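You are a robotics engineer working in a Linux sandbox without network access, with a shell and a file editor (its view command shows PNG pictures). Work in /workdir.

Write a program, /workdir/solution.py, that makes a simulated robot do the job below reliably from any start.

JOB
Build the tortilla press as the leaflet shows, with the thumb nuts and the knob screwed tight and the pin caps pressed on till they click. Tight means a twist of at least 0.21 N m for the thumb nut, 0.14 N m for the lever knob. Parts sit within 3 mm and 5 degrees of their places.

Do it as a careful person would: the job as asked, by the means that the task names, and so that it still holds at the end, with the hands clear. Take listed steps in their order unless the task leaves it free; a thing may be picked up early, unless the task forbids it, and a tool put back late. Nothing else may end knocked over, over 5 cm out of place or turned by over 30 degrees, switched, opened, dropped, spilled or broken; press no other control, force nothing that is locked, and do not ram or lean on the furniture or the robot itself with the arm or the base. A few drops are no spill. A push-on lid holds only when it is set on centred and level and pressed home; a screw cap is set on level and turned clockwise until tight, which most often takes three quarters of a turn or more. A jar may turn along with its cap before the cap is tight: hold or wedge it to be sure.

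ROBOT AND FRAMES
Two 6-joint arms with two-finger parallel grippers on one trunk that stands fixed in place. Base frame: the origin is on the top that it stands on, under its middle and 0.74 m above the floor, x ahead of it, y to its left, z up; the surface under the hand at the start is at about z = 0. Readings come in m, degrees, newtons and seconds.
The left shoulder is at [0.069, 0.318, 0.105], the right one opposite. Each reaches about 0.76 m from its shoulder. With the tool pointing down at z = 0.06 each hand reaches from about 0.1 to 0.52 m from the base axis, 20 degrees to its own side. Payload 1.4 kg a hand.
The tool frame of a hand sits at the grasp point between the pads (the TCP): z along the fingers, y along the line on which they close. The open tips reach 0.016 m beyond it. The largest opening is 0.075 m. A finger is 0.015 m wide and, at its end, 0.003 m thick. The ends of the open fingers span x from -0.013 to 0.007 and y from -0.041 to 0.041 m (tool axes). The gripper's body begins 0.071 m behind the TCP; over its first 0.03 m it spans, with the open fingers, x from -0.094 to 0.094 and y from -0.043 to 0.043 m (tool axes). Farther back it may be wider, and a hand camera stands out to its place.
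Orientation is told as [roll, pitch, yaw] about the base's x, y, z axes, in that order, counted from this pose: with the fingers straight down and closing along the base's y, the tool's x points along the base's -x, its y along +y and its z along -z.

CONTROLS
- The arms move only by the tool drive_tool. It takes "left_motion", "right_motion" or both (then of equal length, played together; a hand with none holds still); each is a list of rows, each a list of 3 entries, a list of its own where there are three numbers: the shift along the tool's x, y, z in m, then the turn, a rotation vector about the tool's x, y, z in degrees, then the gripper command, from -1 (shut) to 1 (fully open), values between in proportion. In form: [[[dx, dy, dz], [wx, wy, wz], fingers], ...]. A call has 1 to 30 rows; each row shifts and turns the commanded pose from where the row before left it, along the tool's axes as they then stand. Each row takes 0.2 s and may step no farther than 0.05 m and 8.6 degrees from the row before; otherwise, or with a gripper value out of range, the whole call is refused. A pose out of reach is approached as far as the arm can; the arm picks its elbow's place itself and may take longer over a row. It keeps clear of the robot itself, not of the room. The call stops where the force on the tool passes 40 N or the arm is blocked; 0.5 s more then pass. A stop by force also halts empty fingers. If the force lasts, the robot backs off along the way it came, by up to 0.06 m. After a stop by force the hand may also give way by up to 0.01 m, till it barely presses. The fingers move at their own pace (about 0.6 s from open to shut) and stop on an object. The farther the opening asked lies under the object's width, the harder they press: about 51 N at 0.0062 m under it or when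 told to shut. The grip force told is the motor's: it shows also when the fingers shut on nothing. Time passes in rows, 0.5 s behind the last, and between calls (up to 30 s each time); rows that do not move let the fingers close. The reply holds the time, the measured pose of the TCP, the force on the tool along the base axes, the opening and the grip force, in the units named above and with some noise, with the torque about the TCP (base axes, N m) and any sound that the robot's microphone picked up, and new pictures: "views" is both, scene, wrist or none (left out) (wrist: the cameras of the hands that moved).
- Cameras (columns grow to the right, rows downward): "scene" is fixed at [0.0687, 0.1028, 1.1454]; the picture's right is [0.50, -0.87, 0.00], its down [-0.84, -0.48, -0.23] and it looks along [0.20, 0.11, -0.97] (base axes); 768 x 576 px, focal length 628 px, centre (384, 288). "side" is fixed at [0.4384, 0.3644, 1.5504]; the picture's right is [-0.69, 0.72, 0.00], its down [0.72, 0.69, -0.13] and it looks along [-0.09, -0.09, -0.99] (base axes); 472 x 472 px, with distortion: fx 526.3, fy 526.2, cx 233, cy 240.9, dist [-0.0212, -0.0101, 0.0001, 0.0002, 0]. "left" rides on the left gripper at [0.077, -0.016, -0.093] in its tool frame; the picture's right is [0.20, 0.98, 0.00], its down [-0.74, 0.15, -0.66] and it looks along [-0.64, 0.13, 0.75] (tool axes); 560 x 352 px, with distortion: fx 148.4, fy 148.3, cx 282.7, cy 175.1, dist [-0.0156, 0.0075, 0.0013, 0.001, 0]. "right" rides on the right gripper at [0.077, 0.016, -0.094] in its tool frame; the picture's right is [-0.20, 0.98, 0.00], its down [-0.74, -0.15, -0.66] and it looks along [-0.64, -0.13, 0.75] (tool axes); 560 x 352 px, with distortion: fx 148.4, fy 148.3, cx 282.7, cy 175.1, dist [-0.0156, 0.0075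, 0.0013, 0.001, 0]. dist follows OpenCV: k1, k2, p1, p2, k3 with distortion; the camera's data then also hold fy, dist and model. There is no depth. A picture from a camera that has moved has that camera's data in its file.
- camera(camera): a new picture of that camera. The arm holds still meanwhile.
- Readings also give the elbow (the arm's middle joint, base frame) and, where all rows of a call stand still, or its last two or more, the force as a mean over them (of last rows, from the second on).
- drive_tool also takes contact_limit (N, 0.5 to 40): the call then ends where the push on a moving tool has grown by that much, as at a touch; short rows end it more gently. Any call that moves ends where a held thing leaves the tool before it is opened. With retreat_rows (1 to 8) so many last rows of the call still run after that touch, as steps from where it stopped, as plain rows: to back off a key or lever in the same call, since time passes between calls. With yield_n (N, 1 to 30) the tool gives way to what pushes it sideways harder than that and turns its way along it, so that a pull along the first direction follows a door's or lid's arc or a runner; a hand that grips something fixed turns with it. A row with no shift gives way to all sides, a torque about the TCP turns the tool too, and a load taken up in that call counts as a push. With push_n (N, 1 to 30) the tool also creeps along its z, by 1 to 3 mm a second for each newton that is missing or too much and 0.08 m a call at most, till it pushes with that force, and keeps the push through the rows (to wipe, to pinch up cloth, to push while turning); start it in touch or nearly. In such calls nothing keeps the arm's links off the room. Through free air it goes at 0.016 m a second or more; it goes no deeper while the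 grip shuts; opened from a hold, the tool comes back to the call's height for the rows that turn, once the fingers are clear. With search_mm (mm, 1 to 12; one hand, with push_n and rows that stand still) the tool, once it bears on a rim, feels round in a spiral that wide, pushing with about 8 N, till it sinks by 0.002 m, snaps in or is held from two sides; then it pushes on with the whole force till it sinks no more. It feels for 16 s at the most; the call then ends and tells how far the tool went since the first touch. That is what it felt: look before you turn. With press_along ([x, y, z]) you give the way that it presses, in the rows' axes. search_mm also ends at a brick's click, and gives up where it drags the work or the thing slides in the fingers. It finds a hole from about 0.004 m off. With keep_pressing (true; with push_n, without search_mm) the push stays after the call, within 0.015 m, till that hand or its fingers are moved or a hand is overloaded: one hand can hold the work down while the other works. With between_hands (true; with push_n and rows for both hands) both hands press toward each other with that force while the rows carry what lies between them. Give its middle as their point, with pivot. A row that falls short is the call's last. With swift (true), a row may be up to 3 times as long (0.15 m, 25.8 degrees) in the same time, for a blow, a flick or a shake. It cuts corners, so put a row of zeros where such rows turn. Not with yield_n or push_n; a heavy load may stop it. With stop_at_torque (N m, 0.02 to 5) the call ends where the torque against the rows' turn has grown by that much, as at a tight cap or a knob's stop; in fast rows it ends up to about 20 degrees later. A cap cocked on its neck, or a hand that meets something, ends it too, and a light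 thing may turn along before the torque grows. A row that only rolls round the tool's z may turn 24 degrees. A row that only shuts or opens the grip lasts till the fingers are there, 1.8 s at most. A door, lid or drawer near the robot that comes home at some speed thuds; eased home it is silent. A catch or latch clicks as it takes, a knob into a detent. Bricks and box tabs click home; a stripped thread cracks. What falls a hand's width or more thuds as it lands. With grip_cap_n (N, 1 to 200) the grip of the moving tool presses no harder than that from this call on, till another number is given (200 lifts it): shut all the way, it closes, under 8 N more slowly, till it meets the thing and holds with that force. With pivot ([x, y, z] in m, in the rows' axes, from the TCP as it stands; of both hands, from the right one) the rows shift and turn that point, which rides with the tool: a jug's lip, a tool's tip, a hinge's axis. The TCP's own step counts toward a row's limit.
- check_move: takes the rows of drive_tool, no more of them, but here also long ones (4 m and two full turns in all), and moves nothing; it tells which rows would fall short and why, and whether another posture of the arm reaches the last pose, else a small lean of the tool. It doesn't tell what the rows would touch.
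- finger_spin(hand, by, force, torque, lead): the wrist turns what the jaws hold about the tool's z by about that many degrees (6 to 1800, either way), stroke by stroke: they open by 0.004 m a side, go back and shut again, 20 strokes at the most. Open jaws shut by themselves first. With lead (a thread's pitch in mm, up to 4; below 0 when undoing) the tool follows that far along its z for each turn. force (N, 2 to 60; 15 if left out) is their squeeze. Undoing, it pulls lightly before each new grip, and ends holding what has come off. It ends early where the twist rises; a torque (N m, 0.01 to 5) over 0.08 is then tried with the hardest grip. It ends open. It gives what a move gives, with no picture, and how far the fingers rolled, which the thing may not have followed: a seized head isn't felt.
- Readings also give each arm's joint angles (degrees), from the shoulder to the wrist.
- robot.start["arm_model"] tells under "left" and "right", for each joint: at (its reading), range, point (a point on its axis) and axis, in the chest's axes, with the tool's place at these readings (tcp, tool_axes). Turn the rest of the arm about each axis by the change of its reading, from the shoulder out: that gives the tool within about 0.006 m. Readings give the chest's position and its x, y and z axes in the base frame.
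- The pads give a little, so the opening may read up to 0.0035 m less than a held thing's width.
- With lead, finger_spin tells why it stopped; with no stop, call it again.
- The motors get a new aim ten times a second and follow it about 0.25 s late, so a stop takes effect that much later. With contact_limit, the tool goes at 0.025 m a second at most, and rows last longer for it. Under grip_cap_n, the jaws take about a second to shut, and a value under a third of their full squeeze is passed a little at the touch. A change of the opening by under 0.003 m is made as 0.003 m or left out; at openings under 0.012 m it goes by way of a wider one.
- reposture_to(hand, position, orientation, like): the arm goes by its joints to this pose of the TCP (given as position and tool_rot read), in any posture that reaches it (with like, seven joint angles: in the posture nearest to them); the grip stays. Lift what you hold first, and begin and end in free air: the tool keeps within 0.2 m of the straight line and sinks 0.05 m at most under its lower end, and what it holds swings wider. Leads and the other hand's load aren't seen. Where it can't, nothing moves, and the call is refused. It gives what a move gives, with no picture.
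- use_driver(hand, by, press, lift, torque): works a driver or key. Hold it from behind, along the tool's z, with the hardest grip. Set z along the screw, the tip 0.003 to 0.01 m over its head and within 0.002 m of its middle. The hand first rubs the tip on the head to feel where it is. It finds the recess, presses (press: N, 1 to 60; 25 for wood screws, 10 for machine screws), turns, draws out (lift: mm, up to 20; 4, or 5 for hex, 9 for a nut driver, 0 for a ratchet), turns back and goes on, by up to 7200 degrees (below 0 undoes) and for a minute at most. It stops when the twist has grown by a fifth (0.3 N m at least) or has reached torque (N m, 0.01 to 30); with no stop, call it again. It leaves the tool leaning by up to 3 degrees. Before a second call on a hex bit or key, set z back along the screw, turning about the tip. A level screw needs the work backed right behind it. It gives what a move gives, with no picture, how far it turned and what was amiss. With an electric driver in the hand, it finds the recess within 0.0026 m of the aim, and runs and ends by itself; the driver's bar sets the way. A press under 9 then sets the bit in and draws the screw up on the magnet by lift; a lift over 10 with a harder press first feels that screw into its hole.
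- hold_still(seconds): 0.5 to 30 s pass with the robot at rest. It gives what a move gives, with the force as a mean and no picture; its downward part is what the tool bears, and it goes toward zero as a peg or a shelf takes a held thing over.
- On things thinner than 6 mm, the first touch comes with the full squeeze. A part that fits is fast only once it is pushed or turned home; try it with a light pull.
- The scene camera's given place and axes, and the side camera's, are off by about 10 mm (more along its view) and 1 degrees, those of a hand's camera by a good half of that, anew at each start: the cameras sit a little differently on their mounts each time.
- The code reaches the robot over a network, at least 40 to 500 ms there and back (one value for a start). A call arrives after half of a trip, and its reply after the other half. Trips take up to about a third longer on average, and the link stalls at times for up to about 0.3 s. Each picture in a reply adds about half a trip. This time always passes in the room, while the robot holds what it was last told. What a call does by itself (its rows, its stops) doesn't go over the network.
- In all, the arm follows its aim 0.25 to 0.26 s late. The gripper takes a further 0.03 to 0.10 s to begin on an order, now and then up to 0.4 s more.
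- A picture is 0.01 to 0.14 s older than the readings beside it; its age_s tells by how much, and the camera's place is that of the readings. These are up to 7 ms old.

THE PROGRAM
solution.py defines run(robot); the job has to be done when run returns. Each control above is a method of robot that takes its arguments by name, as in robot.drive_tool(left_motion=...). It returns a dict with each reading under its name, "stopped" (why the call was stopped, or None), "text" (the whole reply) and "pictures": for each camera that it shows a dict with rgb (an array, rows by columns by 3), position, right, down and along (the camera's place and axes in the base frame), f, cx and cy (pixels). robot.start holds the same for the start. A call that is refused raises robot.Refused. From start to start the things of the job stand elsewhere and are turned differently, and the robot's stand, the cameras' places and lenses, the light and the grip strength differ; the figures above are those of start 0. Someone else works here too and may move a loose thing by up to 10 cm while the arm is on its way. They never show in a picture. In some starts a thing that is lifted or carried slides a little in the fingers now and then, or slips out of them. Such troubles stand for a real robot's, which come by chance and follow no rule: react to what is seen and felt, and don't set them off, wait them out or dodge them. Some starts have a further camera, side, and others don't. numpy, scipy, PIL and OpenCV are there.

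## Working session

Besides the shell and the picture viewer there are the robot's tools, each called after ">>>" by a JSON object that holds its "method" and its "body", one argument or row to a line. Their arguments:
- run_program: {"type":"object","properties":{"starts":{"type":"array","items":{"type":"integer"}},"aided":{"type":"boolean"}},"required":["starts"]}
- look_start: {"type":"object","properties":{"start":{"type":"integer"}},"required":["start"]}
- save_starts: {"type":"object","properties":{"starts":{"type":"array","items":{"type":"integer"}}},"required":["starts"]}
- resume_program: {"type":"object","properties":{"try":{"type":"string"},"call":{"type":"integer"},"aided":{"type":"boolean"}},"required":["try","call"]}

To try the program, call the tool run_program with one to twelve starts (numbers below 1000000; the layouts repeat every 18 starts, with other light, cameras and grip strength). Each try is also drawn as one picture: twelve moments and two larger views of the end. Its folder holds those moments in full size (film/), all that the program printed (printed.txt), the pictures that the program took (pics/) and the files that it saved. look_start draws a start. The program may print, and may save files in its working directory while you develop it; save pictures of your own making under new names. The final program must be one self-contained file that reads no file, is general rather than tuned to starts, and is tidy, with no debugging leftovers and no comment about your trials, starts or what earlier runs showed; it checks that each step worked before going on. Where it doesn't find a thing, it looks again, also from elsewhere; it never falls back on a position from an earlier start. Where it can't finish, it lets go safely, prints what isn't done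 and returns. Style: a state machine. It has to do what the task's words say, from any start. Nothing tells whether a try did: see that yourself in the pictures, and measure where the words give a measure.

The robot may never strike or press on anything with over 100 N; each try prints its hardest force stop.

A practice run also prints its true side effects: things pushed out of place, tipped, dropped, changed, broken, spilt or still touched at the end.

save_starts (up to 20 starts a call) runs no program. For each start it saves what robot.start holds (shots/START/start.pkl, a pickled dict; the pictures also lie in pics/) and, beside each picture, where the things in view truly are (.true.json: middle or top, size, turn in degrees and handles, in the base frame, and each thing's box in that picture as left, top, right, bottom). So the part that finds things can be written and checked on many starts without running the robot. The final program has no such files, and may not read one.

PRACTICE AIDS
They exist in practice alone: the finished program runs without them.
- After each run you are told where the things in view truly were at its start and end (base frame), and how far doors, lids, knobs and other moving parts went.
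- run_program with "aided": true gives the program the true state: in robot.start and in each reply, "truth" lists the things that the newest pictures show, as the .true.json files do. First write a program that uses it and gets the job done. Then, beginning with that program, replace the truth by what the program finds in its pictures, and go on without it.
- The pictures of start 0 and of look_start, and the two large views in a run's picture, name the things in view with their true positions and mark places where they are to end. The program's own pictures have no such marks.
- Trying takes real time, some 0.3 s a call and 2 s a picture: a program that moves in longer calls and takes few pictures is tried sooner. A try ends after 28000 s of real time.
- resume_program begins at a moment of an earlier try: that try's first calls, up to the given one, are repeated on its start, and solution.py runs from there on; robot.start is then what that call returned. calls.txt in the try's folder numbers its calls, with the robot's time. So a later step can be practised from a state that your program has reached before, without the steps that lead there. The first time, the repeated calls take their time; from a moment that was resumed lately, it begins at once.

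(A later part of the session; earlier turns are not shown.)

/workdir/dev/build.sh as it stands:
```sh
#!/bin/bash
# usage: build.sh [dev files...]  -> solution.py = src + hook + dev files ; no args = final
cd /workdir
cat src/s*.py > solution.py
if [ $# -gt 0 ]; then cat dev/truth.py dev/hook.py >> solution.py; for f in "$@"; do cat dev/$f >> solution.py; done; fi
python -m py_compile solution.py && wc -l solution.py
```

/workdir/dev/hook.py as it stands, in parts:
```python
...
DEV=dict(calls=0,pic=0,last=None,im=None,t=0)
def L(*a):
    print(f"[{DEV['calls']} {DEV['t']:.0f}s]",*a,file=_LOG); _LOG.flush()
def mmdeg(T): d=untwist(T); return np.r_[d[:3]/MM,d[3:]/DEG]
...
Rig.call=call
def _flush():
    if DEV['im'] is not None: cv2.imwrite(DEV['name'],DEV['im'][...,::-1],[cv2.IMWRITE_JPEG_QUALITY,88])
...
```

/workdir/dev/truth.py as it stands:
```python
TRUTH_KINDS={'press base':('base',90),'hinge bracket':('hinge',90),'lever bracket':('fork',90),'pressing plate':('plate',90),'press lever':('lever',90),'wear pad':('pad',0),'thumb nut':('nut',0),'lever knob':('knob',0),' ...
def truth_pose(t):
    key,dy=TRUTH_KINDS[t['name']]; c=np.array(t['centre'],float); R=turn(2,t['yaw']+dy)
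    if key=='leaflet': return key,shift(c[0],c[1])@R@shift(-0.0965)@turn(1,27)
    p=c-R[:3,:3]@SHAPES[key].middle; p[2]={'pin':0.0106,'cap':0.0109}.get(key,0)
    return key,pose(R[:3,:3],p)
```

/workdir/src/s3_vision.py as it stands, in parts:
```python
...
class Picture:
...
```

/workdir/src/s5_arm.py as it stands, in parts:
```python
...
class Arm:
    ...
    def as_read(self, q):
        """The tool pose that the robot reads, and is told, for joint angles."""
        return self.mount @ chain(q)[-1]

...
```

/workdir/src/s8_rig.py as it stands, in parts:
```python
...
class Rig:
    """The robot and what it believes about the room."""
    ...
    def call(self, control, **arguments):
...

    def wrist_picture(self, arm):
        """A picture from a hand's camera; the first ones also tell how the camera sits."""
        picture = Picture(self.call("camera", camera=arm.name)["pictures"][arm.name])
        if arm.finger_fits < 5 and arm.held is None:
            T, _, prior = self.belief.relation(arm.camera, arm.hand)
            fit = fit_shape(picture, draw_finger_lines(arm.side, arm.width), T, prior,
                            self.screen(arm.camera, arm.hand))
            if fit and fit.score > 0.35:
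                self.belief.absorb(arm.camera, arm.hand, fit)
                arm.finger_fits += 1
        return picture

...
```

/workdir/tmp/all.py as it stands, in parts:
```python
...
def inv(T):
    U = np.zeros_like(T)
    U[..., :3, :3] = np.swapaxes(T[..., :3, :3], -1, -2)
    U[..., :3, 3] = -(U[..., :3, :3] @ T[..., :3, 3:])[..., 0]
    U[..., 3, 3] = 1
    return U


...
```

>>> {"method": "run_program", "body": {
  "starts": [13,4],
  "aided": true
}}

```text
start 13: the program crashed; ended at 3 s after 3 calls; force stops 0; side effects: none; picture: runs/011_start13/film.png
truly, at the start (base frame, m): press base middle [0.311, 0.042, 0.021], turned -84.0 degrees; hinge bracket middle [0.194, 0.382, 0.025], turned -180.0 degrees; lever bracket middle [0.233, -0.162, 0.046], turned -6.0 degrees; pressing plate middle [0.459, 0.417, 0.031], turned -88.0 degrees; pivot pin middle [0.376, 0.227, 0.011], turned 50.0 degrees; wear pad middle [0.299, -0.251, 0.009], turned 5.0 degrees; press lever middle [0.261, -0.462, 0.017], turned 143.0 degrees; pivot pin middle [0.433, 0.244, 0.011], turned 50.0 degrees; thumb nut middle [0.205, 0.195, 0.008], turned 153.0 degrees; thumb nut middle [0.509, 0.155, 0.008], turned 55.0 degrees; thumb nut middle [0.118, -0.195, 0.008], turned -166.0 degrees; thumb nut middle [0.407, -0.22, 0.008], turned -107.0 degrees; pin cap middle [0.261, -0.109, 0.011], turned -24.0 degrees; pin cap middle [0.374, -0.132, 0.011], turned -42.0 degrees; lever knob middle [0.474, -0.286, 0.017], turned 180.0 degrees; pin rest middle [0.408, 0.225, 0.007], turned -73.0 degrees
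truly, at the end (base frame, m): press base middle [0.311, 0.042, 0.021], turned -84.0 degrees; hinge bracket middle [0.194, 0.382, 0.025], turned -180.0 degrees; lever bracket middle [0.233, -0.162, 0.046], turned -6.0 degrees; pressing plate middle [0.459, 0.417, 0.031], turned -88.0 degrees; pivot pin middle [0.376, 0.227, 0.011], turned 50.0 degrees; wear pad middle [0.299, -0.251, 0.009], turned 5.0 degrees; press lever middle [0.261, -0.462, 0.017], turned 143.0 degrees; pivot pin middle [0.433, 0.244, 0.011], turned 50.0 degrees; thumb nut middle [0.205, 0.195, 0.008], turned 153.0 degrees; thumb nut middle [0.509, 0.155, 0.008], turned 55.0 degrees; thumb nut middle [0.118, -0.195, 0.008], turned -166.0 degrees; thumb nut middle [0.407, -0.22, 0.008], turned -107.0 degrees; pin cap middle [0.261, -0.109, 0.011], turned -24.0 degrees; pin cap middle [0.374, -0.132, 0.011], turned -42.0 degrees; lever knob middle [0.474, -0.286, 0.017], turned 180.0 degrees; pin rest middle [0.408, 0.225, 0.007], turned -73.0 degrees
Traceback (most recent call last):
  File "solution.py", line 1542, in run
    if rig is None: rig=setup(robot); checkpoint(rig,rig,'setup')
                        ~~~~~^^^^^^^
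  File "solution.py", line 1526, in setup
    rig.view(arm,np.array([0.3,0.3*arm.side]),0.13); rig.look(arm,others=6)
                                                     ~~~~~~~~^^^^^^^^^^^^^^
  File "solution.py", line 1337, in look
    picture = self.wrist_picture(arm)
  File "solution.py", line 1325, in wrist_picture
    picture = Picture(self.call("camera", camera=arm.name)["pictures"][arm.name])
                      ~~~~~~~~~^^^^^^^^^^^^^^^^^^^^^^^^^^^
  File "solution.py", line 1462, in call
    r=_call(self,control,**kw); DEV['t']=r['t']
  File "solution.py", line 1173, in call
    arm.take_reading(self.reply)
    ~~~~~~~~~~~~~~~~^^^^^^^^^^^^
  File "solution.py", line 853, in take_reading
    q = self.read_angles(reply)
  File "solution.py", line 844, in read_angles
    roll, pitch, yaw = reply[self.name + "_tool_rot"]
                       ~~~~~^^^^^^^^^^^^^^^^^^^^^^^^^
KeyError: 'left_tool_rot'

start 4: the program crashed; ended at 2 s after 3 calls; force stops 0; side effects: none; picture: runs/011_start4/film.png
truly, at the start (base frame, m): press base middle [0.365, 0.055, 0.021], turned -90.0 degrees; hinge bracket middle [0.225, 0.415, 0.025], turned 111.0 degrees; lever bracket middle [0.156, -0.19, 0.046], turned -176.0 degrees; pressing plate middle [0.489, 0.477, 0.031], turned 1.0 degrees; pivot pin middle [0.428, 0.251, 0.011], turned 21.0 degrees; wear pad middle [0.372, -0.251, 0.009], turned -128.0 degrees; press lever middle [0.372, -0.432, 0.017], turned 69.0 degrees; pivot pin middle [0.487, 0.238, 0.011], turned 21.0 degrees; thumb nut middle [0.113, 0.098, 0.008], turned 131.0 degrees; thumb nut middle [0.399, -0.151, 0.008], turned -117.0 degrees; thumb nut middle [0.2, -0.133, 0.008], turned -106.0 degrees; thumb nut middle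 [0.516, -0.252, 0.008], turned 173.0 degrees; pin cap middle [0.231, -0.089, 0.011], turned -30.0 degrees; pin cap middle [0.306, -0.087, 0.011], turned -23.0 degrees; lever knob middle [0.458, -0.12, 0.017], turned 1.0 degrees; pin rest middle [0.455, 0.234, 0.007], turned -103.0 degrees
truly, at the end (base frame, m): press base middle [0.365, 0.055, 0.021], turned -90.0 degrees; hinge bracket middle [0.225, 0.415, 0.025], turned 111.0 degrees; lever bracket middle [0.156, -0.19, 0.046], turned -176.0 degrees; pressing plate middle [0.489, 0.477, 0.031], turned 1.0 degrees; pivot pin middle [0.428, 0.251, 0.011], turned 21.0 degrees; wear pad middle [0.372, -0.251, 0.009], turned -128.0 degrees; press lever middle [0.372, -0.432, 0.017], turned 69.0 degrees; pivot pin middle [0.487, 0.238, 0.011], turned 21.0 degrees; thumb nut middle [0.113, 0.098, 0.008], turned 131.0 degrees; thumb nut middle [0.399, -0.151, 0.008], turned -117.0 degrees; thumb nut middle [0.2, -0.133, 0.008], turned -106.0 degrees; thumb nut middle [0.516, -0.252, 0.008], turned 173.0 degrees; pin cap middle [0.231, -0.089, 0.011], turned -30.0 degrees; pin cap middle [0.306, -0.087, 0.011], turned -23.0 degrees; lever knob middle [0.458, -0.12, 0.017], turned 1.0 degrees; pin rest middle [0.455, 0.234, 0.007], turned -103.0 degrees
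Traceback (most recent call last):
  File "solution.py", line 1542, in run
    if rig is None: rig=setup(robot); checkpoint(rig,rig,'setup')
                        ~~~~~^^^^^^^
  File "solution.py", line 1526, in setup
    rig.view(arm,np.array([0.3,0.3*arm.side]),0.13); rig.look(arm,others=6)
                                                     ~~~~~~~~^^^^^^^^^^^^^^
  File "solution.py", line 1337, in look
    picture = self.wrist_picture(arm)
  File "solution.py", line 1325, in wrist_picture
    picture = Picture(self.call("camera", camera=arm.name)["pictures"][arm.name])
                      ~~~~~~~~~^^^^^^^^^^^^^^^^^^^^^^^^^^^
  File "solution.py", line 1462, in call
    r=_call(self,control,**kw); DEV['t']=r['t']
  File "solution.py", line 1173, in call
    arm.take_reading(self.reply)
    ~~~~~~~~~~~~~~~~^^^^^^^^^^^^
  File "solution.py", line 853, in take_reading
    q = self.read_angles(reply)
  File "solution.py", line 844, in read_angles
    roll, pitch, yaw = reply[self.name + "_tool_rot"]
                       ~~~~~^^^^^^^^^^^^^^^^^^^^^^^^^
KeyError: 'left_tool_rot'
```

```bash
cd /workdir/src; python - <<'E'
s=open('s8_rig.py').read()
s=s.replace('''    def wrist_picture(self, arm):
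        """A picture from a hand's camera; the first ones also tell how the camera sits."""
        picture = Picture(self.call("camera", camera=arm.name)["pictures"][arm.name])
''','''    def picture(self, camera):
        return Picture(self.robot.camera(camera=camera)["pictures"][camera])

    def wrist_picture(self, arm):
        """A picture from a hand's camera; the first ones also tell how the camera sits."""
        picture = self.picture(arm.name)
''')
open('s8_rig.py','w').write(s)
s=open('../dev/hook.py').read()
s=s.replace('''def _flush():''','''_picture=Rig.picture
def picture(self,camera):
    DEV['calls']+=1; p=_picture(self,camera)
    for a in self.arms:
        if a.name==camera:
            seat=inv(a.as_read(a.q))@p.stated_pose; d=mmdeg(DEV.setdefault(camera,seat)@inv(seat))
            L('picture',camera,'creep',d if np.abs(d).max()>0.25 else '')
    return p
Rig.picture=picture
def _flush():''')
open('../dev/hook.py','w').write(s)
E
cd ../dev; ./build.sh x1.py
```

```text
1566 solution.py
```

>>> {"method": "run_program", "body": {
  "starts": [13],
  "aided": true
}}

```text
start 13: the program ran to its end; ended at 218 s after 114 calls; force stops 0; side effects: press lever nut is still touched; picture: runs/012_start13/film.png
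truly, at the start (base frame, m): press base middle [0.311, 0.042, 0.021], turned -84.0 degrees; hinge bracket middle [0.194, 0.382, 0.025], turned -180.0 degrees; lever bracket middle [0.233, -0.162, 0.046], turned -6.0 degrees; pressing plate middle [0.459, 0.417, 0.031], turned -88.0 degrees; pivot pin middle [0.376, 0.227, 0.011], turned 50.0 degrees; wear pad middle [0.299, -0.251, 0.009], turned 5.0 degrees; press lever middle [0.261, -0.462, 0.017], turned 143.0 degrees; pivot pin middle [0.433, 0.244, 0.011], turned 50.0 degrees; thumb nut middle [0.205, 0.195, 0.008], turned 153.0 degrees; thumb nut middle [0.509, 0.155, 0.008], turned 55.0 degrees; thumb nut middle [0.118, -0.195, 0.008], turned -166.0 degrees; thumb nut middle [0.407, -0.22, 0.008], turned -107.0 degrees; pin cap middle [0.261, -0.109, 0.011], turned -24.0 degrees; pin cap middle [0.374, -0.132, 0.011], turned -42.0 degrees; lever knob middle [0.474, -0.286, 0.017], turned 180.0 degrees; pin rest middle [0.408, 0.225, 0.007], turned -73.0 degrees
truly, at the end (base frame, m): press base middle [0.311, 0.042, 0.021], turned -84.0 degrees; hinge bracket middle [0.429, 0.053, 0.051], turned 96.0 degrees; lever bracket middle [0.194, 0.03, 0.072], turned -84.0 degrees; pressing plate middle [0.459, 0.417, 0.031], turned -88.0 degrees; pivot pin middle [0.376, 0.227, 0.011], turned 50.0 degrees; wear pad middle [0.299, -0.251, 0.009], turned 5.0 degrees; press lever middle [0.261, -0.462, 0.017], turned 143.0 degrees; pivot pin middle [0.433, 0.244, 0.011], turned 50.0 degrees; thumb nut middle [0.205, 0.195, 0.008], turned 153.0 degrees; thumb nut middle [0.509, 0.155, 0.008], turned 55.0 degrees; thumb nut middle [0.118, -0.195, 0.008], turned -166.0 degrees; thumb nut middle [0.187, 0.085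, 0.052], turned -47.0 degrees; pin cap middle [0.261, -0.109, 0.011], turned -24.0 degrees; pin cap middle [0.374, -0.132, 0.011], turned -42.0 degrees; lever knob middle [0.474, -0.286, 0.017], turned 180.0 degrees; pin rest middle [0.408, 0.225, 0.007], turned -73.0 degrees
```

```bash
cd /workdir/runs/012_start13; ls | head -80; cut -c1-260 log.txt | head -150
```

```text
calls.txt
cp0016_31.50.pkl
cp0051_95.40.pkl
cp0087_163.80.pkl
cp0114_217.60.pkl
film
film.png
joints.txt
log.txt
ov0003_560.jpg
ov0005_560.jpg
ov0007_560.jpg
ov0011_560.jpg
ov0013_560.jpg
ov0015_560.jpg
ov0018_560.jpg
ov0020_560.jpg
ov0025_560.jpg
ov0027_560.jpg
ov0031_560.jpg
ov0035_560.jpg
ov0039_560.jpg
ov0043_560.jpg
ov0048_560.jpg
ov0051_560.jpg
ov0054_560.jpg
ov0056_560.jpg
ov0061_560.jpg
ov0063_560.jpg
ov0067_560.jpg
ov0071_560.jpg
ov0075_560.jpg
ov0079_560.jpg
ov0084_560.jpg
ov0087_560.jpg
ov0090_560.jpg
ov0093_560.jpg
ov0100_560.jpg
ov0102_560.jpg
ov0106_560.jpg
ov0110_560.jpg
ov0114_560.jpg
pics
printed.txt
solution.py
[1 1s] reposture_to l n=0 p=[396.48 296.15 108.77] lag=[ 0.1 -0.3  0. ] dq=[-0.06  0.03 -0.04  0.01  0.    0.04] F=[0.3, 0.4, 0.1] M=[-0.03, 0.01, 0.0] w=74.9/0.0   
[2 2s] drive_tool l n=3 p=[299.85 298.05 129.12] lag=[-0.13 -1.5  -0.89] dq=[-0.11  0.3  -0.05  0.11 -0.3  -0.21] F=[3.9, -0.3, 1.3] M=[-0.01, 0.07, 0.04] w=74.9/0.1   left joints allow a turn about the tool's z of: [120.0, -120.0]
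[3 2s] picture left creep 
[3 2s]    see base OK 0.55/588 d [-22.92   3.54   2.94  -0.26   1.76  -4.74] sd [0.66 1.   1.07 0.23 0.28 0.2 ] 0.12s
[3 2s]    see plate OK 0.49/277 d [ 3.6  -2.51 -0.41 -0.04 -0.29  0.14] sd [0.72 0.67 0.82 0.12 0.23 0.32] 0.05s
[3 2s]    see hinge OK 0.46/343 d [ 0.68  0.82 -1.6   0.22 -0.07  0.2 ] sd [0.47 0.2  0.79 0.18 0.11 0.29] 0.05s
[3 2s]    see pin OK 0.35/51 d [-0.35 -0.66 -0.    0.   -0.    0.16] sd [0.76 0.94 0.49 0.11 0.18 1.04] 0.02s
[3 2s]    see nut OK 0.65/37 d [ 1.15  0.09 -0.1  -0.01  0.02 -0.04] sd [0.31 0.39 0.73 0.13 0.16 0.28] 0.03s
[3 2s]    see leaflet OK 0.65/171 d [ 2.44 -1.08  2.36 -0.03 -0.15 -0.14] sd [0.98 0.71 0.33 0.14 0.16 0.28] 0.04s
[4 7s] drive_tool l n=15 p=[311.4  164.32 129.68] lag=[ 0.2   1.22 -0.34] dq=[ 0.29 -0.05  0.11 -0.03 -0.13 -0.01] F=[-0.2, 1.2, -0.6] M=[0.06, -0.02, 0.07] w=74.9/0.0   left joints allow a turn about the tool's z of: [50.0, -200.0]
[5 7s] picture left creep 
[5 7s]    see base OK 0.48/506 d [-0.36 -2.23 -0.15 -0.26  0.11  0.03] sd [0.37 0.4  0.45 0.18 0.25 0.17] 0.10s
[5 7s]    see rest OK 0.51/116 d [ 2.1  -0.5  -0.41 -0.02  0.12 -0.1 ] sd [0.49 0.36 0.77 0.18 0.22 0.52] 0.04s
[5 7s]    see pin OK 0.36/121 d [ 1.57 -0.16  0.01  0.01  0.    3.01] sd [0.35 0.53 0.75 0.19 0.23 0.62] 0.03s
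[5 7s]    see pin OK 0.30/127 d [-0.02 -0.19  0.03  0.01  0.   -0.09] sd [0.53 0.48 0.86 0.18 0.22 0.59] 0.03s
[5 7s]    see nut OK 0.60/40 d [-0.18 -0.5  -0.29  0.03  0.06 -0.09] sd [0.38 0.45 0.66 0.19 0.2  0.26] 0.02s
[5 7s]    see leaflet OK 0.61/216 d [ 3.05  1.06 -0.96  0.13  0.56 -0.06] sd [0.63 0.29 0.36 0.11 0.14 0.23] 0.03s
[6 12s] drive_tool l n=18 p=[309.51 161.51 130.47] lag=[-0.51  0.29  0.36] dq=[ 0.02 -0.33  0.28 -0.22 -0.06  0.34] F=[1.5, -1.2, 1.4] M=[0.02, 0.05, -0.05] w=74.9/0.1   left joints allow a turn about the tool's z of: [190.0, -60.0]
[7 12s] picture left creep [ 0.36  0.04 -0.09  0.07  0.05  0.1 ]
[7 12s]    see base OK 0.63/544 d [ 0.19 -0.73  0.19 -0.12 -0.16  0.26] sd [0.27 0.18 0.35 0.13 0.16 0.09] 0.08s
[7 12s]    see plate OK 0.55/182 d [ 0.25  0.05  0.44  0.06 -0.05  0.02] sd [0.77 0.58 0.61 0.11 0.15 0.28] 0.03s
[7 12s]    see hinge OK 0.43/154 d [-0.3   0.42 -0.05  0.02  0.01 -0.09] sd [0.56 0.36 0.5  0.12 0.1  0.26] 0.02s
[7 12s]    see pin OK 0.40/55 d [-0.47  0.15 -0.12 -0.02  0.02 -0.31] sd [0.45 0.55 0.37 0.11 0.13 0.58] 0.02s
[7 12s]    see nut OK 0.61/41 d [-0.19 -0.26 -0.05 -0.01  0.01 -0.01] sd [0.29 0.29 0.41 0.11 0.11 0.24] 0.02s
[7 12s]    see leaflet OK 0.70/135 d [ 0.31 -0.32  0.27 -0.06  0.01 -0.01] sd [0.51 0.49 0.23 0.08 0.11 0.16] 0.03s
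[7 12s] left foot [-0.79  2.3  -0.2  -0.2  -0.7  -0.17] offs [-0.17 -0.04  0.31 -0.6   0.63 -4.47] cam [  87.25  -23.51 -101.87]
[8 16s] drive_tool l n=14 p=[256.77 532.36 286.99] lag=[ 0.7  -1.55 -3.6 ] dq=[-0.31 -0.11  0.78 -0.17  0.09 -0.24] F=[1.2, -1.5, -2.3] M=[-0.03, 0.01, 0.06] w=74.9/0.0   left joints allow a turn about the tool's z of: [120.0, -120.0]
[9 17s] reposture_to r n=0 p=[ 398.3  -296.29  115.75] lag=[ 0.1  0.2 -0.1] dq=[ 0.03  0.02 -0.01 -0.01  0.    0.03] F=[-0.6, -0.2, 0.9] M=[-0.05, 0.0, 0.05] w=74.9/0.1   
[10 18s] drive_tool r n=3 p=[ 299.96 -299.74  129.12] lag=[-0.03 -0.32 -0.89] dq=[-0.26  0.32 -0.08  0.12  0.3  -0.13] F=[3.6, 0.8, 1.7] M=[-0.01, 0.05, -0.03] w=74.9/0.0   right joints allow a turn about the tool's z of: [120.0, -120.0]
[11 18s] picture right creep 
[11 18s]    see lever OK 0.52/511 d [ 0.05 -2.96 -3.77  0.52  0.37 -1.17] sd [0.89 0.98 1.47 0.67 0.76 0.46] 0.16s
[11 18s]    see fork OK 0.46/314 d [-0.25  2.07  3.15  0.57 -0.44 -0.1 ] sd [0.62 0.22 0.95 0.17 0.2  0.32] 0.09s
[11 18s]    see pad OK 0.73/105 d [ 0.28  0.13  0.06  0.01 -0.01  0.32] sd [0.43 0.27 0.75 0.19 0.18 0.48] 0.05s
[11 18s]    see nut NO None d [0. 0. 0. 0. 0. 0.] sd [2.48 2.45 0.99 0.17 0.2  0.42] 0.01s
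[11 18s]    see cap OK 0.39/85 d [-0.61 -0.01 -0.06 -0.01 -0.   -0.39] sd [0.41 0.87 0.97 0.18 0.18 1.13] 0.05s
[11 18s]    see leaflet OK 0.70/102 d [ 0.03  0.08  0.09 -0.01 -0.01  0.02] sd [2.2  1.87 0.43 0.14 0.16 0.33] 0.03s
[12 21s] drive_tool r n=8 p=[311.94 -78.49 130.03] lag=[0.38 0.55 0.04] dq=[ 0.02 -0.02  0.   -0.16  0.05 -0.03] F=[-2.9, -1.4, -1.4] M=[0.03, -0.04, 0.02] w=74.9/0.1   right joints allow a turn about the tool's z of: [60.0, -180.0]
[13 21s] picture right creep [0.45 0.35 0.11 0.1  0.09 0.  ]
[13 21s]    see base OK 0.63/524 d [-1.9   1.78  0.99  0.38  0.35 -0.24] sd [0.32 0.19 0.38 0.19 0.16 0.11] 0.13s
[13 21s]    see fork OK 0.47/347 d [ 0.68  0.06 -0.3   0.08 -0.08  0.06] sd [0.34 0.21 0.48 0.13 0.13 0.22] 0.06s
[13 21s]    see pad OK 0.64/136 d [-0.23 -0.09  0.2  -0.03 -0.01 -0.  ] sd [0.35 0.45 0.5  0.12 0.12 0.43] 0.02s
[13 21s]    see cap OK 0.46/72 d [ 0.19  0.39  0.   -0.02 -0.01 -0.01] sd [0.29 0.37 0.37 0.11 0.12 1.03] 0.02s
[13 21s]    see cap OK 0.34/25 d [ 0.02  0.6  -0.   -0.    0.   -0.06] sd [0.98 0.86 0.42 0.1  0.13 1.2 ] 0.02s
[13 21s]    see leaflet OK 0.70/148 d [-0.1  -0.19 -0.35 -0.05  0.05  0.06] sd [0.52 0.5  0.27 0.09 0.11 0.14] 0.02s
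[14 25s] drive_tool r n=15 p=[310.89 -79.16 131.3 ] lag=[ 0.59 -0.9   1.18] dq=[-0.19 -0.17 -0.06  0.04 -0.01  0.23] F=[2.7, 3.3, 2.0] M=[-0.12, -0.03, -0.03] w=74.9/0.1   right joints allow a turn about the tool's z of: [180.0, -60.0]
[15 25s] picture right creep [ 1.05  0.68 -0.41  0.05 -0.12  0.12]
[15 25s]    see base OK 0.44/540 d [ 1.24  1.18  1.29  0.34 -0.07 -0.1 ] sd [0.33 0.33 0.38 0.16 0.17 0.13] 0.05s
[15 25s]    see fork OK 0.45/518 d [-0.3  -0.27  0.5  -0.    0.05 -0.1 ] sd [0.17 0.27 0.39 0.15 0.11 0.15] 0.10s
[15 25s]    see rest OK 0.36/34 d [ 0.01 -0.02 -0.03 -0.    0.    0.02] sd [0.6  0.52 0.55 0.12 0.15 0.52] 0.02s
[15 25s]    see cap OK 0.37/65 d [ 0.03  0.1   0.01 -0.   -0.    0.23] sd [0.4  0.37 0.41 0.11 0.15 1.13] 0.02s
[15 25s]    see cap OK 0.45/70 d [ 0.15 -0.05 -0.01 -0.01 -0.02 -0.04] sd [0.29 0.27 0.36 0.11 0.15 0.98] 0.02s
[15 25s]    see leaflet OK 0.61/233 d [ 0.93  0.42 -1.39 -0.06  0.32 -0.07] sd [0.41 0.2  0.33 0.09 0.11 0.12] 0.04s
[15 25s] right foot [ 3.86  0.57 -0.18  0.02 -0.99  0.15] offs [ 0.15  0.2   0.47  0.32 -0.53 -0.66] cam [ 78.16  12.56 -98.36]
[16 32s] drive_tool r n=24 p=[ 254.81 -530.65  287.77] lag=[-0.2  -0.05 -0.6 ] dq=[ 0.04  0.2  -0.17  0.26 -0.07 -0.27] F=[1.4, -1.4, 3.1] M=[0.05, 0.08, 0.0] w=74.9/0.1   right joints allow a turn about the tool's z of: [120.0, -120.0]
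[16 32s] CHECKPOINT setup
[16 32s] CHOICE fork right 0.1978288824724973 [  0.   0.  76.   0. 180.   0.]
[17 37s] drive_tool r n=22 p=[ 232.22 -163.2   112.19] lag=[-1.03 -0.47  1.15] dq=[ 0.12 -0.17 -0.09  0.32 -0.09  0.35] F=[2.9, 1.8, 1.2] M=[-0.02, 0.08, 0.01] w=50.9/0.0   right joints allow a turn about the tool's z of: [170.0, -80.0]
[18 37s] picture right creep [ 0.71  1.2  -0.48  0.11 -0.02 -0.03]
[18 37s]    see base OK 0.46/228 d [-0.   -0.05  0.28  0.04 -0.06  0.07] sd [0.56 0.47 0.48 0.14 0.15 0.14] 0.03s
[18 37s]    see fork OK 0.41/355 d [-0.03  0.31 -0.06 -0.01  0.    0.02] sd [0.3  0.23 0.46 0.13 0.13 0.16] 0.03s
[18 37s]    see pad OK 0.75/229 d [ 0.12  0.3   0.38 -0.08 -0.02  0.03] sd [0.24 0.16 0.45 0.12 0.13 0.22] 0.06s
[18 37s]    see leaflet OK 0.69/166 d [-0.77  1.09  0.37 -0.05 -0.1   0.13] sd [0.49 0.27 0.42 0.1  0.11 0.14] 0.03s
[19 40s] drive_tool r n=8 p=[ 232.31 -162.16  104.07] lag=[-0.48 -0.04  0.07] dq=[ 0.06 -0.03  0.02  0.07  0.03  0.03] F=[0.0, -0.1, 0.1] M=[0.04, 0.0, 0.01] w=50.9/0.1   right joints allow a turn about the tool's z of: [170.0, -80.0]
[20 40s] picture right creep [ 0.74  1.35 -0.43  0.01  0.02  0.02]
[20 40s]    see fork OK 0.40/343 d [-0.35  0.33 -0.05  0.06  0.01 -0.01] sd [0.26 0.21 0.36 0.1  0.12 0.14] 0.03s
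[21 41s] drive_tool r n=4 p=[ 232.25 -162.67   80.25] lag=[-0.23 -0.75  1.26] dq=[-0.01 -0.36  0.02  0.25 -0.01 -0.11] F=[0.2, 0.5, 1.2] M=[-0.06, 0.01, -0.01] w=50.9/0.1   right joints allow a turn about the tool's z of: [170.0, -80.0]
[22 44s] drive_tool r n=8 p=[ 232.68 -162.15   75.76] lag=[ 0.2  -0.34 -0.23] dq=[-0.02 -0.04  0.09 -0.01 -0.01 -0.06] F=[-0.8, 0.9, -0.2] M=[0.01, -0.01, 0.01] w=50.9/0.1   right joints allow a turn about the tool's z of: [170.0, -80.0]
[23 45s] drive_tool r n=2 p=[ 232.65 -162.2    75.77] lag=[-0.34  0.3  -0.07] dq=[ 0.13 -0.06  0.1  -0.01 -0.01 -0.1 ] F=[-1.4, -0.8, 0.0] M=[0.02, -0.14, -0.03] w=37.4/57.9   right joints allow a turn about the tool's z of: [170.0, -80.0]
[24 47s] drive_tool r n=6 p=[ 233.39 -160.8   104.45] lag=[ 0.98  1.19 -6.36] dq=[-0.    1.    0.63 -0.95  0.04 -0.04] F=[-0.9, -0.6, -4.5] M=[0.04, -0.05, -0.01] w=37.4/57.5   right joints allow a turn about the tool's z of: [170.0, -80.0]
[25 47s] picture right creep [ 1.26  1.1  -0.36 -0.14  0.12  0.09]
[25 47s]    see fork OK 0.32/424 d [ 0.01  0.13 -0.03  0.18  0.18 -0.16] sd [0.35 0.25 0.44 0.18 0.44 0.3 ] 0.09s
[26 50s] drive_tool r n=12 p=[196.35  28.65 117.7 ] lag=[ 2.28 -0.36 -4.26] dq=[-0.23  0.19  0.68 -0.72 -0.24 -0.24] F=[3.0, 4.1, -1.7] M=[-0.04, -0.04, 0.03] w=37.4/57.8   right joints allow a turn about the tool's z of: [60.0, -180.0]
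[27 50s] picture right creep [-0.7   0.79 -0.41 -0.09  0.07  0.11]
[27 50s]    see base OK 0.48/467 d [ 1.17  0.12  0.52  0.1  -0.13 -0.18] sd [0.25 0.27 0.37 0.15 0.14 0.11] 0.09s
[27 50s]    see fork OK 0.31/429 d [ 0.06 -0.02 -0.02  0.03 -0.07  0.04] sd [0.27 0.19 0.36 0.14 0.34 0.22] 0.07s
[28 53s] drive_tool r n=8 p=[194.8   28.85 116.9 ] lag=[ 1.46 -0.56 -2.06] dq=[-0.1   0.32  0.01  0.02 -0.3  -0.25] F=[0.6, 0.2, -0.7] M=[0.06, 0.02, 0.03] w=37.4/57.8   right joints allow a turn about the tool's z of: [60.0, -180.0]
[29 56s] drive_tool r n=8 p=[194.14  28.6  116.79] lag=[ 1.16 -0.96 -2.16] dq=[-0.23  0.36  0.3  -0.13 -0.38 -0.16] F=[-1.5, -4.4, -3.2] M=[0.12, 0.0, 0.02] w=37.4/57.7   right joints allow a turn about the tool's z of: [60.0, -180.0]
[30 58s] drive_tool r n=8 p=[192.97  29.12 115.08] lag=[-0.44 -0.26 -3.86] dq=[-0.    0.49  0.83 -0.56 -0.63 -0.1 ] F=[0.0, 0.0, -3.0] M=[0.01, 0.0, 0.02] w=37.4/58.2   right joints allow a turn about the tool's z of: [60.0, -180.0]
[31 58s] picture right creep [ 0.13  0.49 -0.37 -0.06  0.02 -0.04]
[31 58s]    see base OK 0.47/461 d [-0.25 -0.05 -0.06 -0.04 -0.03  0.02] sd [0.23 0.25 0.31 0.15 0.12 0.11] 0.09s
[31 58s]    see fork OK 0.31/427 d [ 0.04 -0.01 -0.   -0.   -0.06 -0.03] sd [0.23 0.17 0.32 0.11 0.29 0.18] 0.07s
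[32 61s] drive_tool r n=8 p=[192.53  29.58 116.37] lag=[-0.13 -0.11 -2.53] dq=[-0.04  0.71  0.87 -0.57 -0.55 -0.15] F=[1.2, 0.4, -3.2] M=[-0.02, 0.03, -0.01] w=37.4/58.0   right joints allow a turn about the tool's z of: [60.0, -180.0]
[33 63s] drive_tool r n=8 p=[192.77  29.82 117.95] lag=[-0.03  0.19 -0.93] dq=[-0.01  0.69  0.91 -0.65 -0.61 -0.05] F=[0.5, 0.5, -4.0] M=[0.0, -0.01, 0.0] w=37.4/58.1   right joints allow a turn about the tool's z of: [60.0, -180.0]
[34 65s] drive_tool r n=8 p=[192.91  29.94 118.74] lag=[ 0.17  0.29 -0.13] dq=[ 0.02  0.66  0.91 -0.72 -0.68  0.01] F=[0.4, 0.5, -3.7] M=[0.01, 0.03, -0.02] w=37.4/58.1   right joints allow a turn about the tool's z of: [60.0, -180.0]
[35 65s] picture right creep [ 0.34  0.58 -0.31  0.03  0.08 -0.  ]
[35 65s]    see base OK 0.47/464 d [-0.96  0.3  -0.19 -0.03  0.03  0.09] sd [0.22 0.24 0.29 0.15 0.11 0.1 ] 0.09s
[35 65s]    see fork OK 0.31/427 d [-0.02 -0.01 -0.   -0.    0.   -0.  ] sd [0.21 0.16 0.29 0.1  0.25 0.16] 0.07s
[36 68s] drive_tool r n=8 p=[193.4   29.75 120.15] lag=[0.27 0.25 1.28] dq=[-0.01  0.48  0.84 -0.73 -0.65 -0.08] F=[-0.4, -0.6, -4.1] M=[0.03, 0.03, -0.04] w=37.4/57.5   right joints allow a turn about the tool's z of: [60.0, -180.0]
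[37 70s] drive_tool r n=8 p=[193.17  29.32 117.88] lag=[-0.53  0.05 -1.02] dq=[ 0.08  0.57  1.04 -0.87 -0.65 -0.13] F=[0.4, -0.5, -1.5] M=[-0.05, 0.06, 0.01] w=37.4/58.3   right joints allow a turn about the tool's z of: [60.0, -180.0]
[38 72s] drive_tool r n=8 p=[193.48  28.66 118.1 ] lag=[ 0.87 -1.05 -0.82] dq=[-0.16  0.61  1.12 -0.8  -0.62 -0.18] F=[0.9, 1.3, -2.8] M=[-0.01, -0.01, -0.02] w=37.4/57.9   right joints allow a turn about the tool's z of: [60.0, -180.0]
[39 72s] picture right creep [-0.04  0.69 -0.35 -0.01  0.08  0.02]
[39 72s]    see base OK 0.47/451 d [-0.11  0.36  0.07  0.04 -0.01  0.02] sd [0.22 0.25 0.28 0.14 0.11 0.1 ] 0.09s
[39 72s]    see fork OK 0.31/431 d [-0.    0.   -0.01  0.01 -0.02  0.02] sd [0.19 0.15 0.26 0.09 0.23 0.14] 0.07s
[40 75s] drive_tool r n=8 p=[193.63  28.43 119.13] lag=[-0.76 -0.59  0.22] dq=[-0.02  0.32  1.41 -0.91 -0.68  0.06] F=[0.2, 0.1, -3.5] M=[0.04, 0.04, 0.0] w=37.4/57.8   right joints allow a turn about the tool's z of: [60.0, -180.0]
[41 78s] drive_tool r n=8 p=[193.91  29.21 119.62] lag=[-0.06  0.01  0.72] dq=[-0.03  0.29  1.3  -0.88 -0.67 -0.06] F=[0.3, 2.5, -2.1] M=[0.0, 0.05, 0.01] w=37.4/58.2   right joints allow a turn about the tool's z of: [60.0, -180.0]
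[42 80s] drive_tool r n=8 p=[194.3   28.88 117.93] lag=[ 1.04 -0.59 -0.98] dq=[-0.2   0.25  1.62 -1.17 -0.72 -0.16] F=[-0.8, -1.6, -3.3] M=[-0.08, -0.04, 0.04] w=37.4/57.9   right joints allow a turn about the tool's z of: [60.0, -180.0]
[43 80s] picture right creep [-0.25  0.03 -0.29 -0.04 -0.03  0.05]
[43 80s]    see base OK 0.45/463 d [ 0.56 -0.15  0.05  0.03 -0.04 -0.08] sd [0.23 0.25 0.29 0.14 0.1  0.1 ] 0.13s
[43 80s]    see fork OK 0.29/429 d [ 0.   -0.   -0.01 -0.   -0.01  0.01] sd [0.18 0.14 0.25 0.09 0.22 0.13] 0.11s
[44 83s] drive_tool r n=8 p=[193.68  29.24 119.95] lag=[ 0.31 -0.24  1.04] dq=[-0.22  0.32  1.22 -0.79 -0.66 -0.26] F=[-1.6, -0.6, -3.3] M=[0.01, -0.04, -0.02] w=37.4/58.1   right joints allow a turn about the tool's z of: [60.0, -180.0]
[45 85s] drive_tool r n=8 p=[194.03  29.8  118.73] lag=[ 0.11  0.56 -0.16] dq=[-0.18  0.35  1.28 -0.99 -0.66 -0.26] F=[0.8, 0.3, -3.4] M=[0.0, -0.01, -0.01] w=37.4/57.9   right joints allow a turn about the tool's z of: [60.0, -180.0]
[46 87s] drive_tool r n=8 p=[193.52  28.36 119.38] lag=[-0.09 -1.04  0.44] dq=[-0.21  0.33  1.2  -0.65 -0.73 -0.34] F=[-1.8, -3.8, -5.0] M=[0.05, -0.06, -0.04] w=37.4/58.2   right joints allow a turn about the tool's z of: [60.0, -180.0]
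[47 92s] drive_tool r n=18 p=[193.61  29.42 102.29] lag=[-0.7   0.31  2.43] dq=[-0.13 -0.11  1.28 -0.77 -0.63 -0.14] F=[-0.1, 0.4, -2.9] M=[-0.02, 0.03, 0.02] w=37.4/57.9   right joints allow a turn about the tool's z of: [60.0, -180.0]
[47 92s] SHORT 2.3943369185450543
[48 92s] picture right creep [ 0.19  0.49 -0.27 -0.01  0.03 -0.03]
[48 92s]    see base OK 0.49/485 d [ 0.27 -0.46 -0.04 -0.03 -0.03 -0.04] sd [0.22 0.26 0.31 0.14 0.11 0.1 ] 0.12s
[48 92s]    see fork OK 0.33/422 d [-0.01  0.   -0.03 -0.    0.01  0.  ] sd [0.17 0.14 0.24 0.08 0.2  0.12] 0.10s
[48 92s] IN PLACE [ 0.15  0.8   2.47  0.42 -0.13 -0.23]
[49 94s] drive_tool r n=2 p=[193.26  29.9  102.56] lag=[-0.6   0.41  2.63] dq=[-0.16 -0.18  1.34 -0.84 -0.58 -0.08] F=[-0.2, 1.2, -1.0] M=[0.0, -0.03, 0.02] w=44.4/0.1   right joints allow a turn about the tool's z of: [60.0, -180.0]
[50 95s] drive_tool r n=6 p=[192.46  29.55 142.54] lag=[-0.44 -0.42  5.06] dq=[-0.18 -0.56  1.28 -0.79 -0.69 -0.29] F=[-0.4, 0.0, -2.6] M=[0.07, -0.07, -0.04] w=44.4/0.0   right joints allow a turn about the tool's z of: [60.0, -180.0]
[51 95s] picture right creep [ 0.93 -0.3  -0.44  0.26 -0.02 -0.13]
[51 95s]    see base OK 0.49/462 d [-0.54 -0.49  0.08 -0.05  0.01 -0.  ] sd [0.24 0.28 0.33 0.14 0.11 0.11] 0.12s
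[51 95s]    see fork OK 0.40/281 d [ 0.48  0.52  0.25  0.01  0.03 -0.16] sd [0.28 0.25 0.33 0.14 0.15 0.25] 0.04s
[51 95s] TRUTH {'name': 'press base', 'centre': [0.311, 0.042, 0.021], 'size': [0.19, 0.29, 0.041], 'yaw': -84.0, 'tilt': 0, 'foot_top_z': [0.0, 0.041]}
[51 95s] TRUTH {'name': 'lever bracket', 'centre': [0.194, 0.03, 0.072], 'size': [0.146, 0.036, 0.091], 'yaw': -84.0, 'tilt': 0, 'foot_top_z': [0.026, 0.117]}
[51 95s] CHECKPOINT fork
[51 95s] CHOICE hinge left 0.26705351686798595 [   0.52    0.     33.93 -178.46    0.     23.49]
[52 101s] drive_tool r n=23 p=[ 258.92 -527.28  293.7 ] lag=[3.9  2.75 4.8 ] dq=[ 0.1   0.85 -0.37  0.13  0.24  0.22] F=[1.4, -0.5, 2.2] M=[-0.02, 0.02, -0.03] w=44.4/0.0   right joints allow a turn about the tool's z of: [120.0, -120.0]
[53 104s] drive_tool l n=10 p=[194.32 381.16  69.37] lag=[ 0.79 -0.59  0.41] dq=[-0.17 -0.09 -0.04 -0.05 -0.17  0.13] F=[2.2, 2.5, 2.0] M=[-0.08, 0.06, -0.06] w=50.9/0.1   left joints allow a turn about the tool's z of: [60.0, -60.0]
[54 104s] picture left creep [ 0.49  0.34  0.09  0.01 -0.06  0.04]
[54 104s]    see plate OK 0.54/685 d [-0.81  0.04 -0.42  0.23  0.01 -0.06] sd [0.37 0.35 0.3  0.15 0.13 0.15] 0.08s
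[54 104s]    see hinge OK 0.46/341 d [ 0.03  0.17 -0.12  0.01  0.01 -0.06] sd [0.32 0.2  0.34 0.1  0.15 0.19] 0.03s
[55 107s] drive_tool l n=8 p=[194.44 381.21  61.13] lag=[ 0.58 -0.13 -0.8 ] dq=[-0.11  0.22  0.07 -0.22 -0.03  0.01] F=[-0.3, 0.4, 0.4] M=[0.02, -0.02, 0.02] w=50.9/0.0   left joints allow a turn about the tool's z of: [50.0, -60.0]
[56 107s] picture left creep [ 0.56  0.38  0.11 -0.06  0.01  0.02]
[56 107s]    see hinge OK 0.47/350 d [-0.05 -0.28  0.06 -0.03  0.02  0.07] sd [0.29 0.19 0.3  0.11 0.16 0.16] 0.03s
[57 108s] drive_tool l n=4 p=[194.52 381.36  38.48] lag=[0.46 0.51 1.57] dq=[ 0.09  0.02 -0.24  0.03 -0.15  0.36] F=[0.5, -1.5, 0.8] M=[0.0, 0.04, 0.02] w=50.9/0.1   left joints allow a turn about the tool's z of: [50.0, -60.0]
[58 111s] drive_tool l n=8 p=[193.76 381.36  33.96] lag=[-0.08  0.01  0.04] dq=[-0.07  0.28 -0.03 -0.1  -0.03  0.14] F=[0.5, 0.2, 1.4] M=[0.0, 0.04, 0.04] w=50.9/0.1   left joints allow a turn about the tool's z of: [40.0, -60.0]
[59 112s] drive_tool l n=2 p=[193.76 381.57  33.96] lag=[-0.02  0.2   0.01] dq=[-0.01  0.32 -0.05 -0.09 -0.01  0.  ] F=[-0.7, -0.9, 0.2] M=[-0.01, -0.14, -0.03] w=37.4/57.8   left joints allow a turn about the tool's z of: [40.0, -60.0]
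[60 114s] drive_tool l n=6 p=[190.73 380.13  64.66] lag=[-2.9  -1.65 -4.22] dq=[-0.02  0.44  0.84 -0.3  -0.07  0.07] F=[-0.7, 0.0, -2.7] M=[0.01, -0.02, 0.02] w=37.4/58.0   left joints allow a turn about the tool's z of: [60.0, -60.0]
[61 114s] picture left creep [0.6  0.49 0.13 0.03 0.01 0.03]
[61 114s]    see hinge OK 0.41/379 d [ 0.27 -0.16  0.11 -0.    0.45 -0.01] sd [0.36 0.19 0.32 0.19 0.63 0.27] 0.12s
[62 119s] drive_tool l n=18 p=[428.2   58.03  75.97] lag=[-1.48  2.97 -3.97] dq=[ 0.13  0.54  0.37  0.2   0.07 -0.18] F=[-3.7, 2.1, -3.9] M=[0.05, -0.04, 0.05] w=37.4/57.9   left joints allow a turn about the tool's z of: [160.0, -80.0]
[63 119s] picture left creep [-0.13  0.83 -0.07  0.03  0.13 -0.07]
[63 119s]    see base OK 0.65/326 d [-0.53 -0.49 -0.32 -0.06  0.12 -0.03] sd [0.23 0.2  0.26 0.15 0.15 0.11] 0.09s
[63 119s]    see hinge OK 0.43/372 d [-0.   -0.04 -0.01  0.01  0.16 -0.01] sd [0.29 0.16 0.26 0.14 0.47 0.2 ] 0.08s
[64 122s] drive_tool l n=8 p=[428.27  54.72  74.43] lag=[-0.85  0.68 -2.53] dq=[-0.08  0.2   0.62 -0.43  0.09 -0.24] F=[0.1, 0.2, -0.7] M=[0.02, -0.01, 0.0] w=37.4/57.7   left joints allow a turn about the tool's z of: [160.0, -80.0]
[65 124s] drive_tool l n=8 p=[428.03  54.73  71.8 ] lag=[-1.05  0.78 -5.13] dq=[-0.07  0.77  0.66 -0.33  0.04 -0.05] F=[-0.9, 1.3, -2.2] M=[-0.01, 0.0, 0.03] w=37.4/57.9   left joints allow a turn about the tool's z of: [160.0, -80.0]
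[66 126s] drive_tool l n=8 p=[427.94  54.69  74.1 ] lag=[-0.85  1.18 -2.83] dq=[ 0.    0.99  0.57 -0.03  0.03 -0.1 ] F=[1.1, -0.4, -3.4] M=[0.01, 0.01, 0.03] w=37.4/58.0   left joints allow a turn about the tool's z of: [160.0, -80.0]
[67 126s] picture left creep [ 0.46  0.75  0.51 -0.02  0.17 -0.01]
[67 126s]    see base OK 0.65/330 d [ 0.02  0.26  0.31 -0.01  0.05 -0.02] sd [0.22 0.19 0.23 0.15 0.14 0.11] 0.12s
[67 126s]    see hinge OK 0.42/384 d [ 0.08  0.02  0.08  0.03 -0.02 -0.02] sd [0.25 0.15 0.23 0.12 0.39 0.17] 0.09s
[68 129s] drive_tool l n=8 p=[428.12  54.04  76.52] lag=[-0.82  0.3  -0.39] dq=[-0.01  0.89  0.63  0.01 -0.08  0.05] F=[-1.1, 0.3, -2.5] M=[0.02, -0.02, -0.02] w=37.4/57.8   left joints allow a turn about the tool's z of: [160.0, -80.0]
[69 131s] drive_tool l n=8 p=[429.55  53.89  78.12] lag=[ 0.18 -0.5   1.21] dq=[-0.11  0.9   0.33  0.16  0.12 -0.1 ] F=[1.8, -0.5, -2.4] M=[0.01, 0.02, 0.01] w=37.4/58.2   left joints allow a turn about the tool's z of: [160.0, -80.0]
[70 134s] drive_tool l n=8 p=[428.26  54.15  76.62] lag=[-0.62  0.5  -0.29] dq=[-0.06  0.83  0.57  0.13  0.03  0.  ] F=[-1.5, 0.3, -3.6] M=[-0.03, -0.07, -0.01] w=37.4/58.1   left joints allow a turn about the tool's z of: [160.0, -80.0]
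[71 134s] picture left creep [ 0.44  0.12  0.07 -0.01  0.05  0.07]
[71 134s]    see base OK 0.66/325 d [-0.37 -0.27  0.04 -0.02  0.03 -0.1 ] sd [0.21 0.19 0.23 0.14 0.13 0.1 ] 0.07s
[71 134s]    see hinge OK 0.44/380 d [-0.   -0.01 -0.    0.    0.03 -0.  ] sd [0.23 0.14 0.21 0.11 0.34 0.15] 0.07s
[72 136s] drive_tool l n=8 p=[428.92  54.33  76.84] lag=[-0.52 -0.11 -0.07] dq=[-0.12  0.88  0.48  0.25  0.06 -0.05] F=[-0.5, 1.6, -3.1] M=[0.01, -0.01, 0.0] w=37.4/58.5   left joints allow a turn about the tool's z of: [160.0, -80.0]
[73 139s] drive_tool l n=8 p=[429.73  54.09  77.14] lag=[-0.02 -0.81  0.23] dq=[-0.24  0.95  0.32  0.29  0.22 -0.22] F=[-1.5, 1.0, -3.2] M=[0.01, 0.0, 0.02] w=37.4/58.2   left joints allow a turn about the tool's z of: [160.0, -80.0]
[74 141s] drive_tool l n=8 p=[428.64  53.61  76.14] lag=[-0.32 -0.11 -0.77] dq=[-0.16  0.96  0.48  0.21 -0.03 -0.19] F=[0.5, -0.1, -2.3] M=[0.02, 0.05, 0.01] w=37.4/57.9   left joints allow a turn about the tool's z of: [160.0, -80.0]
```

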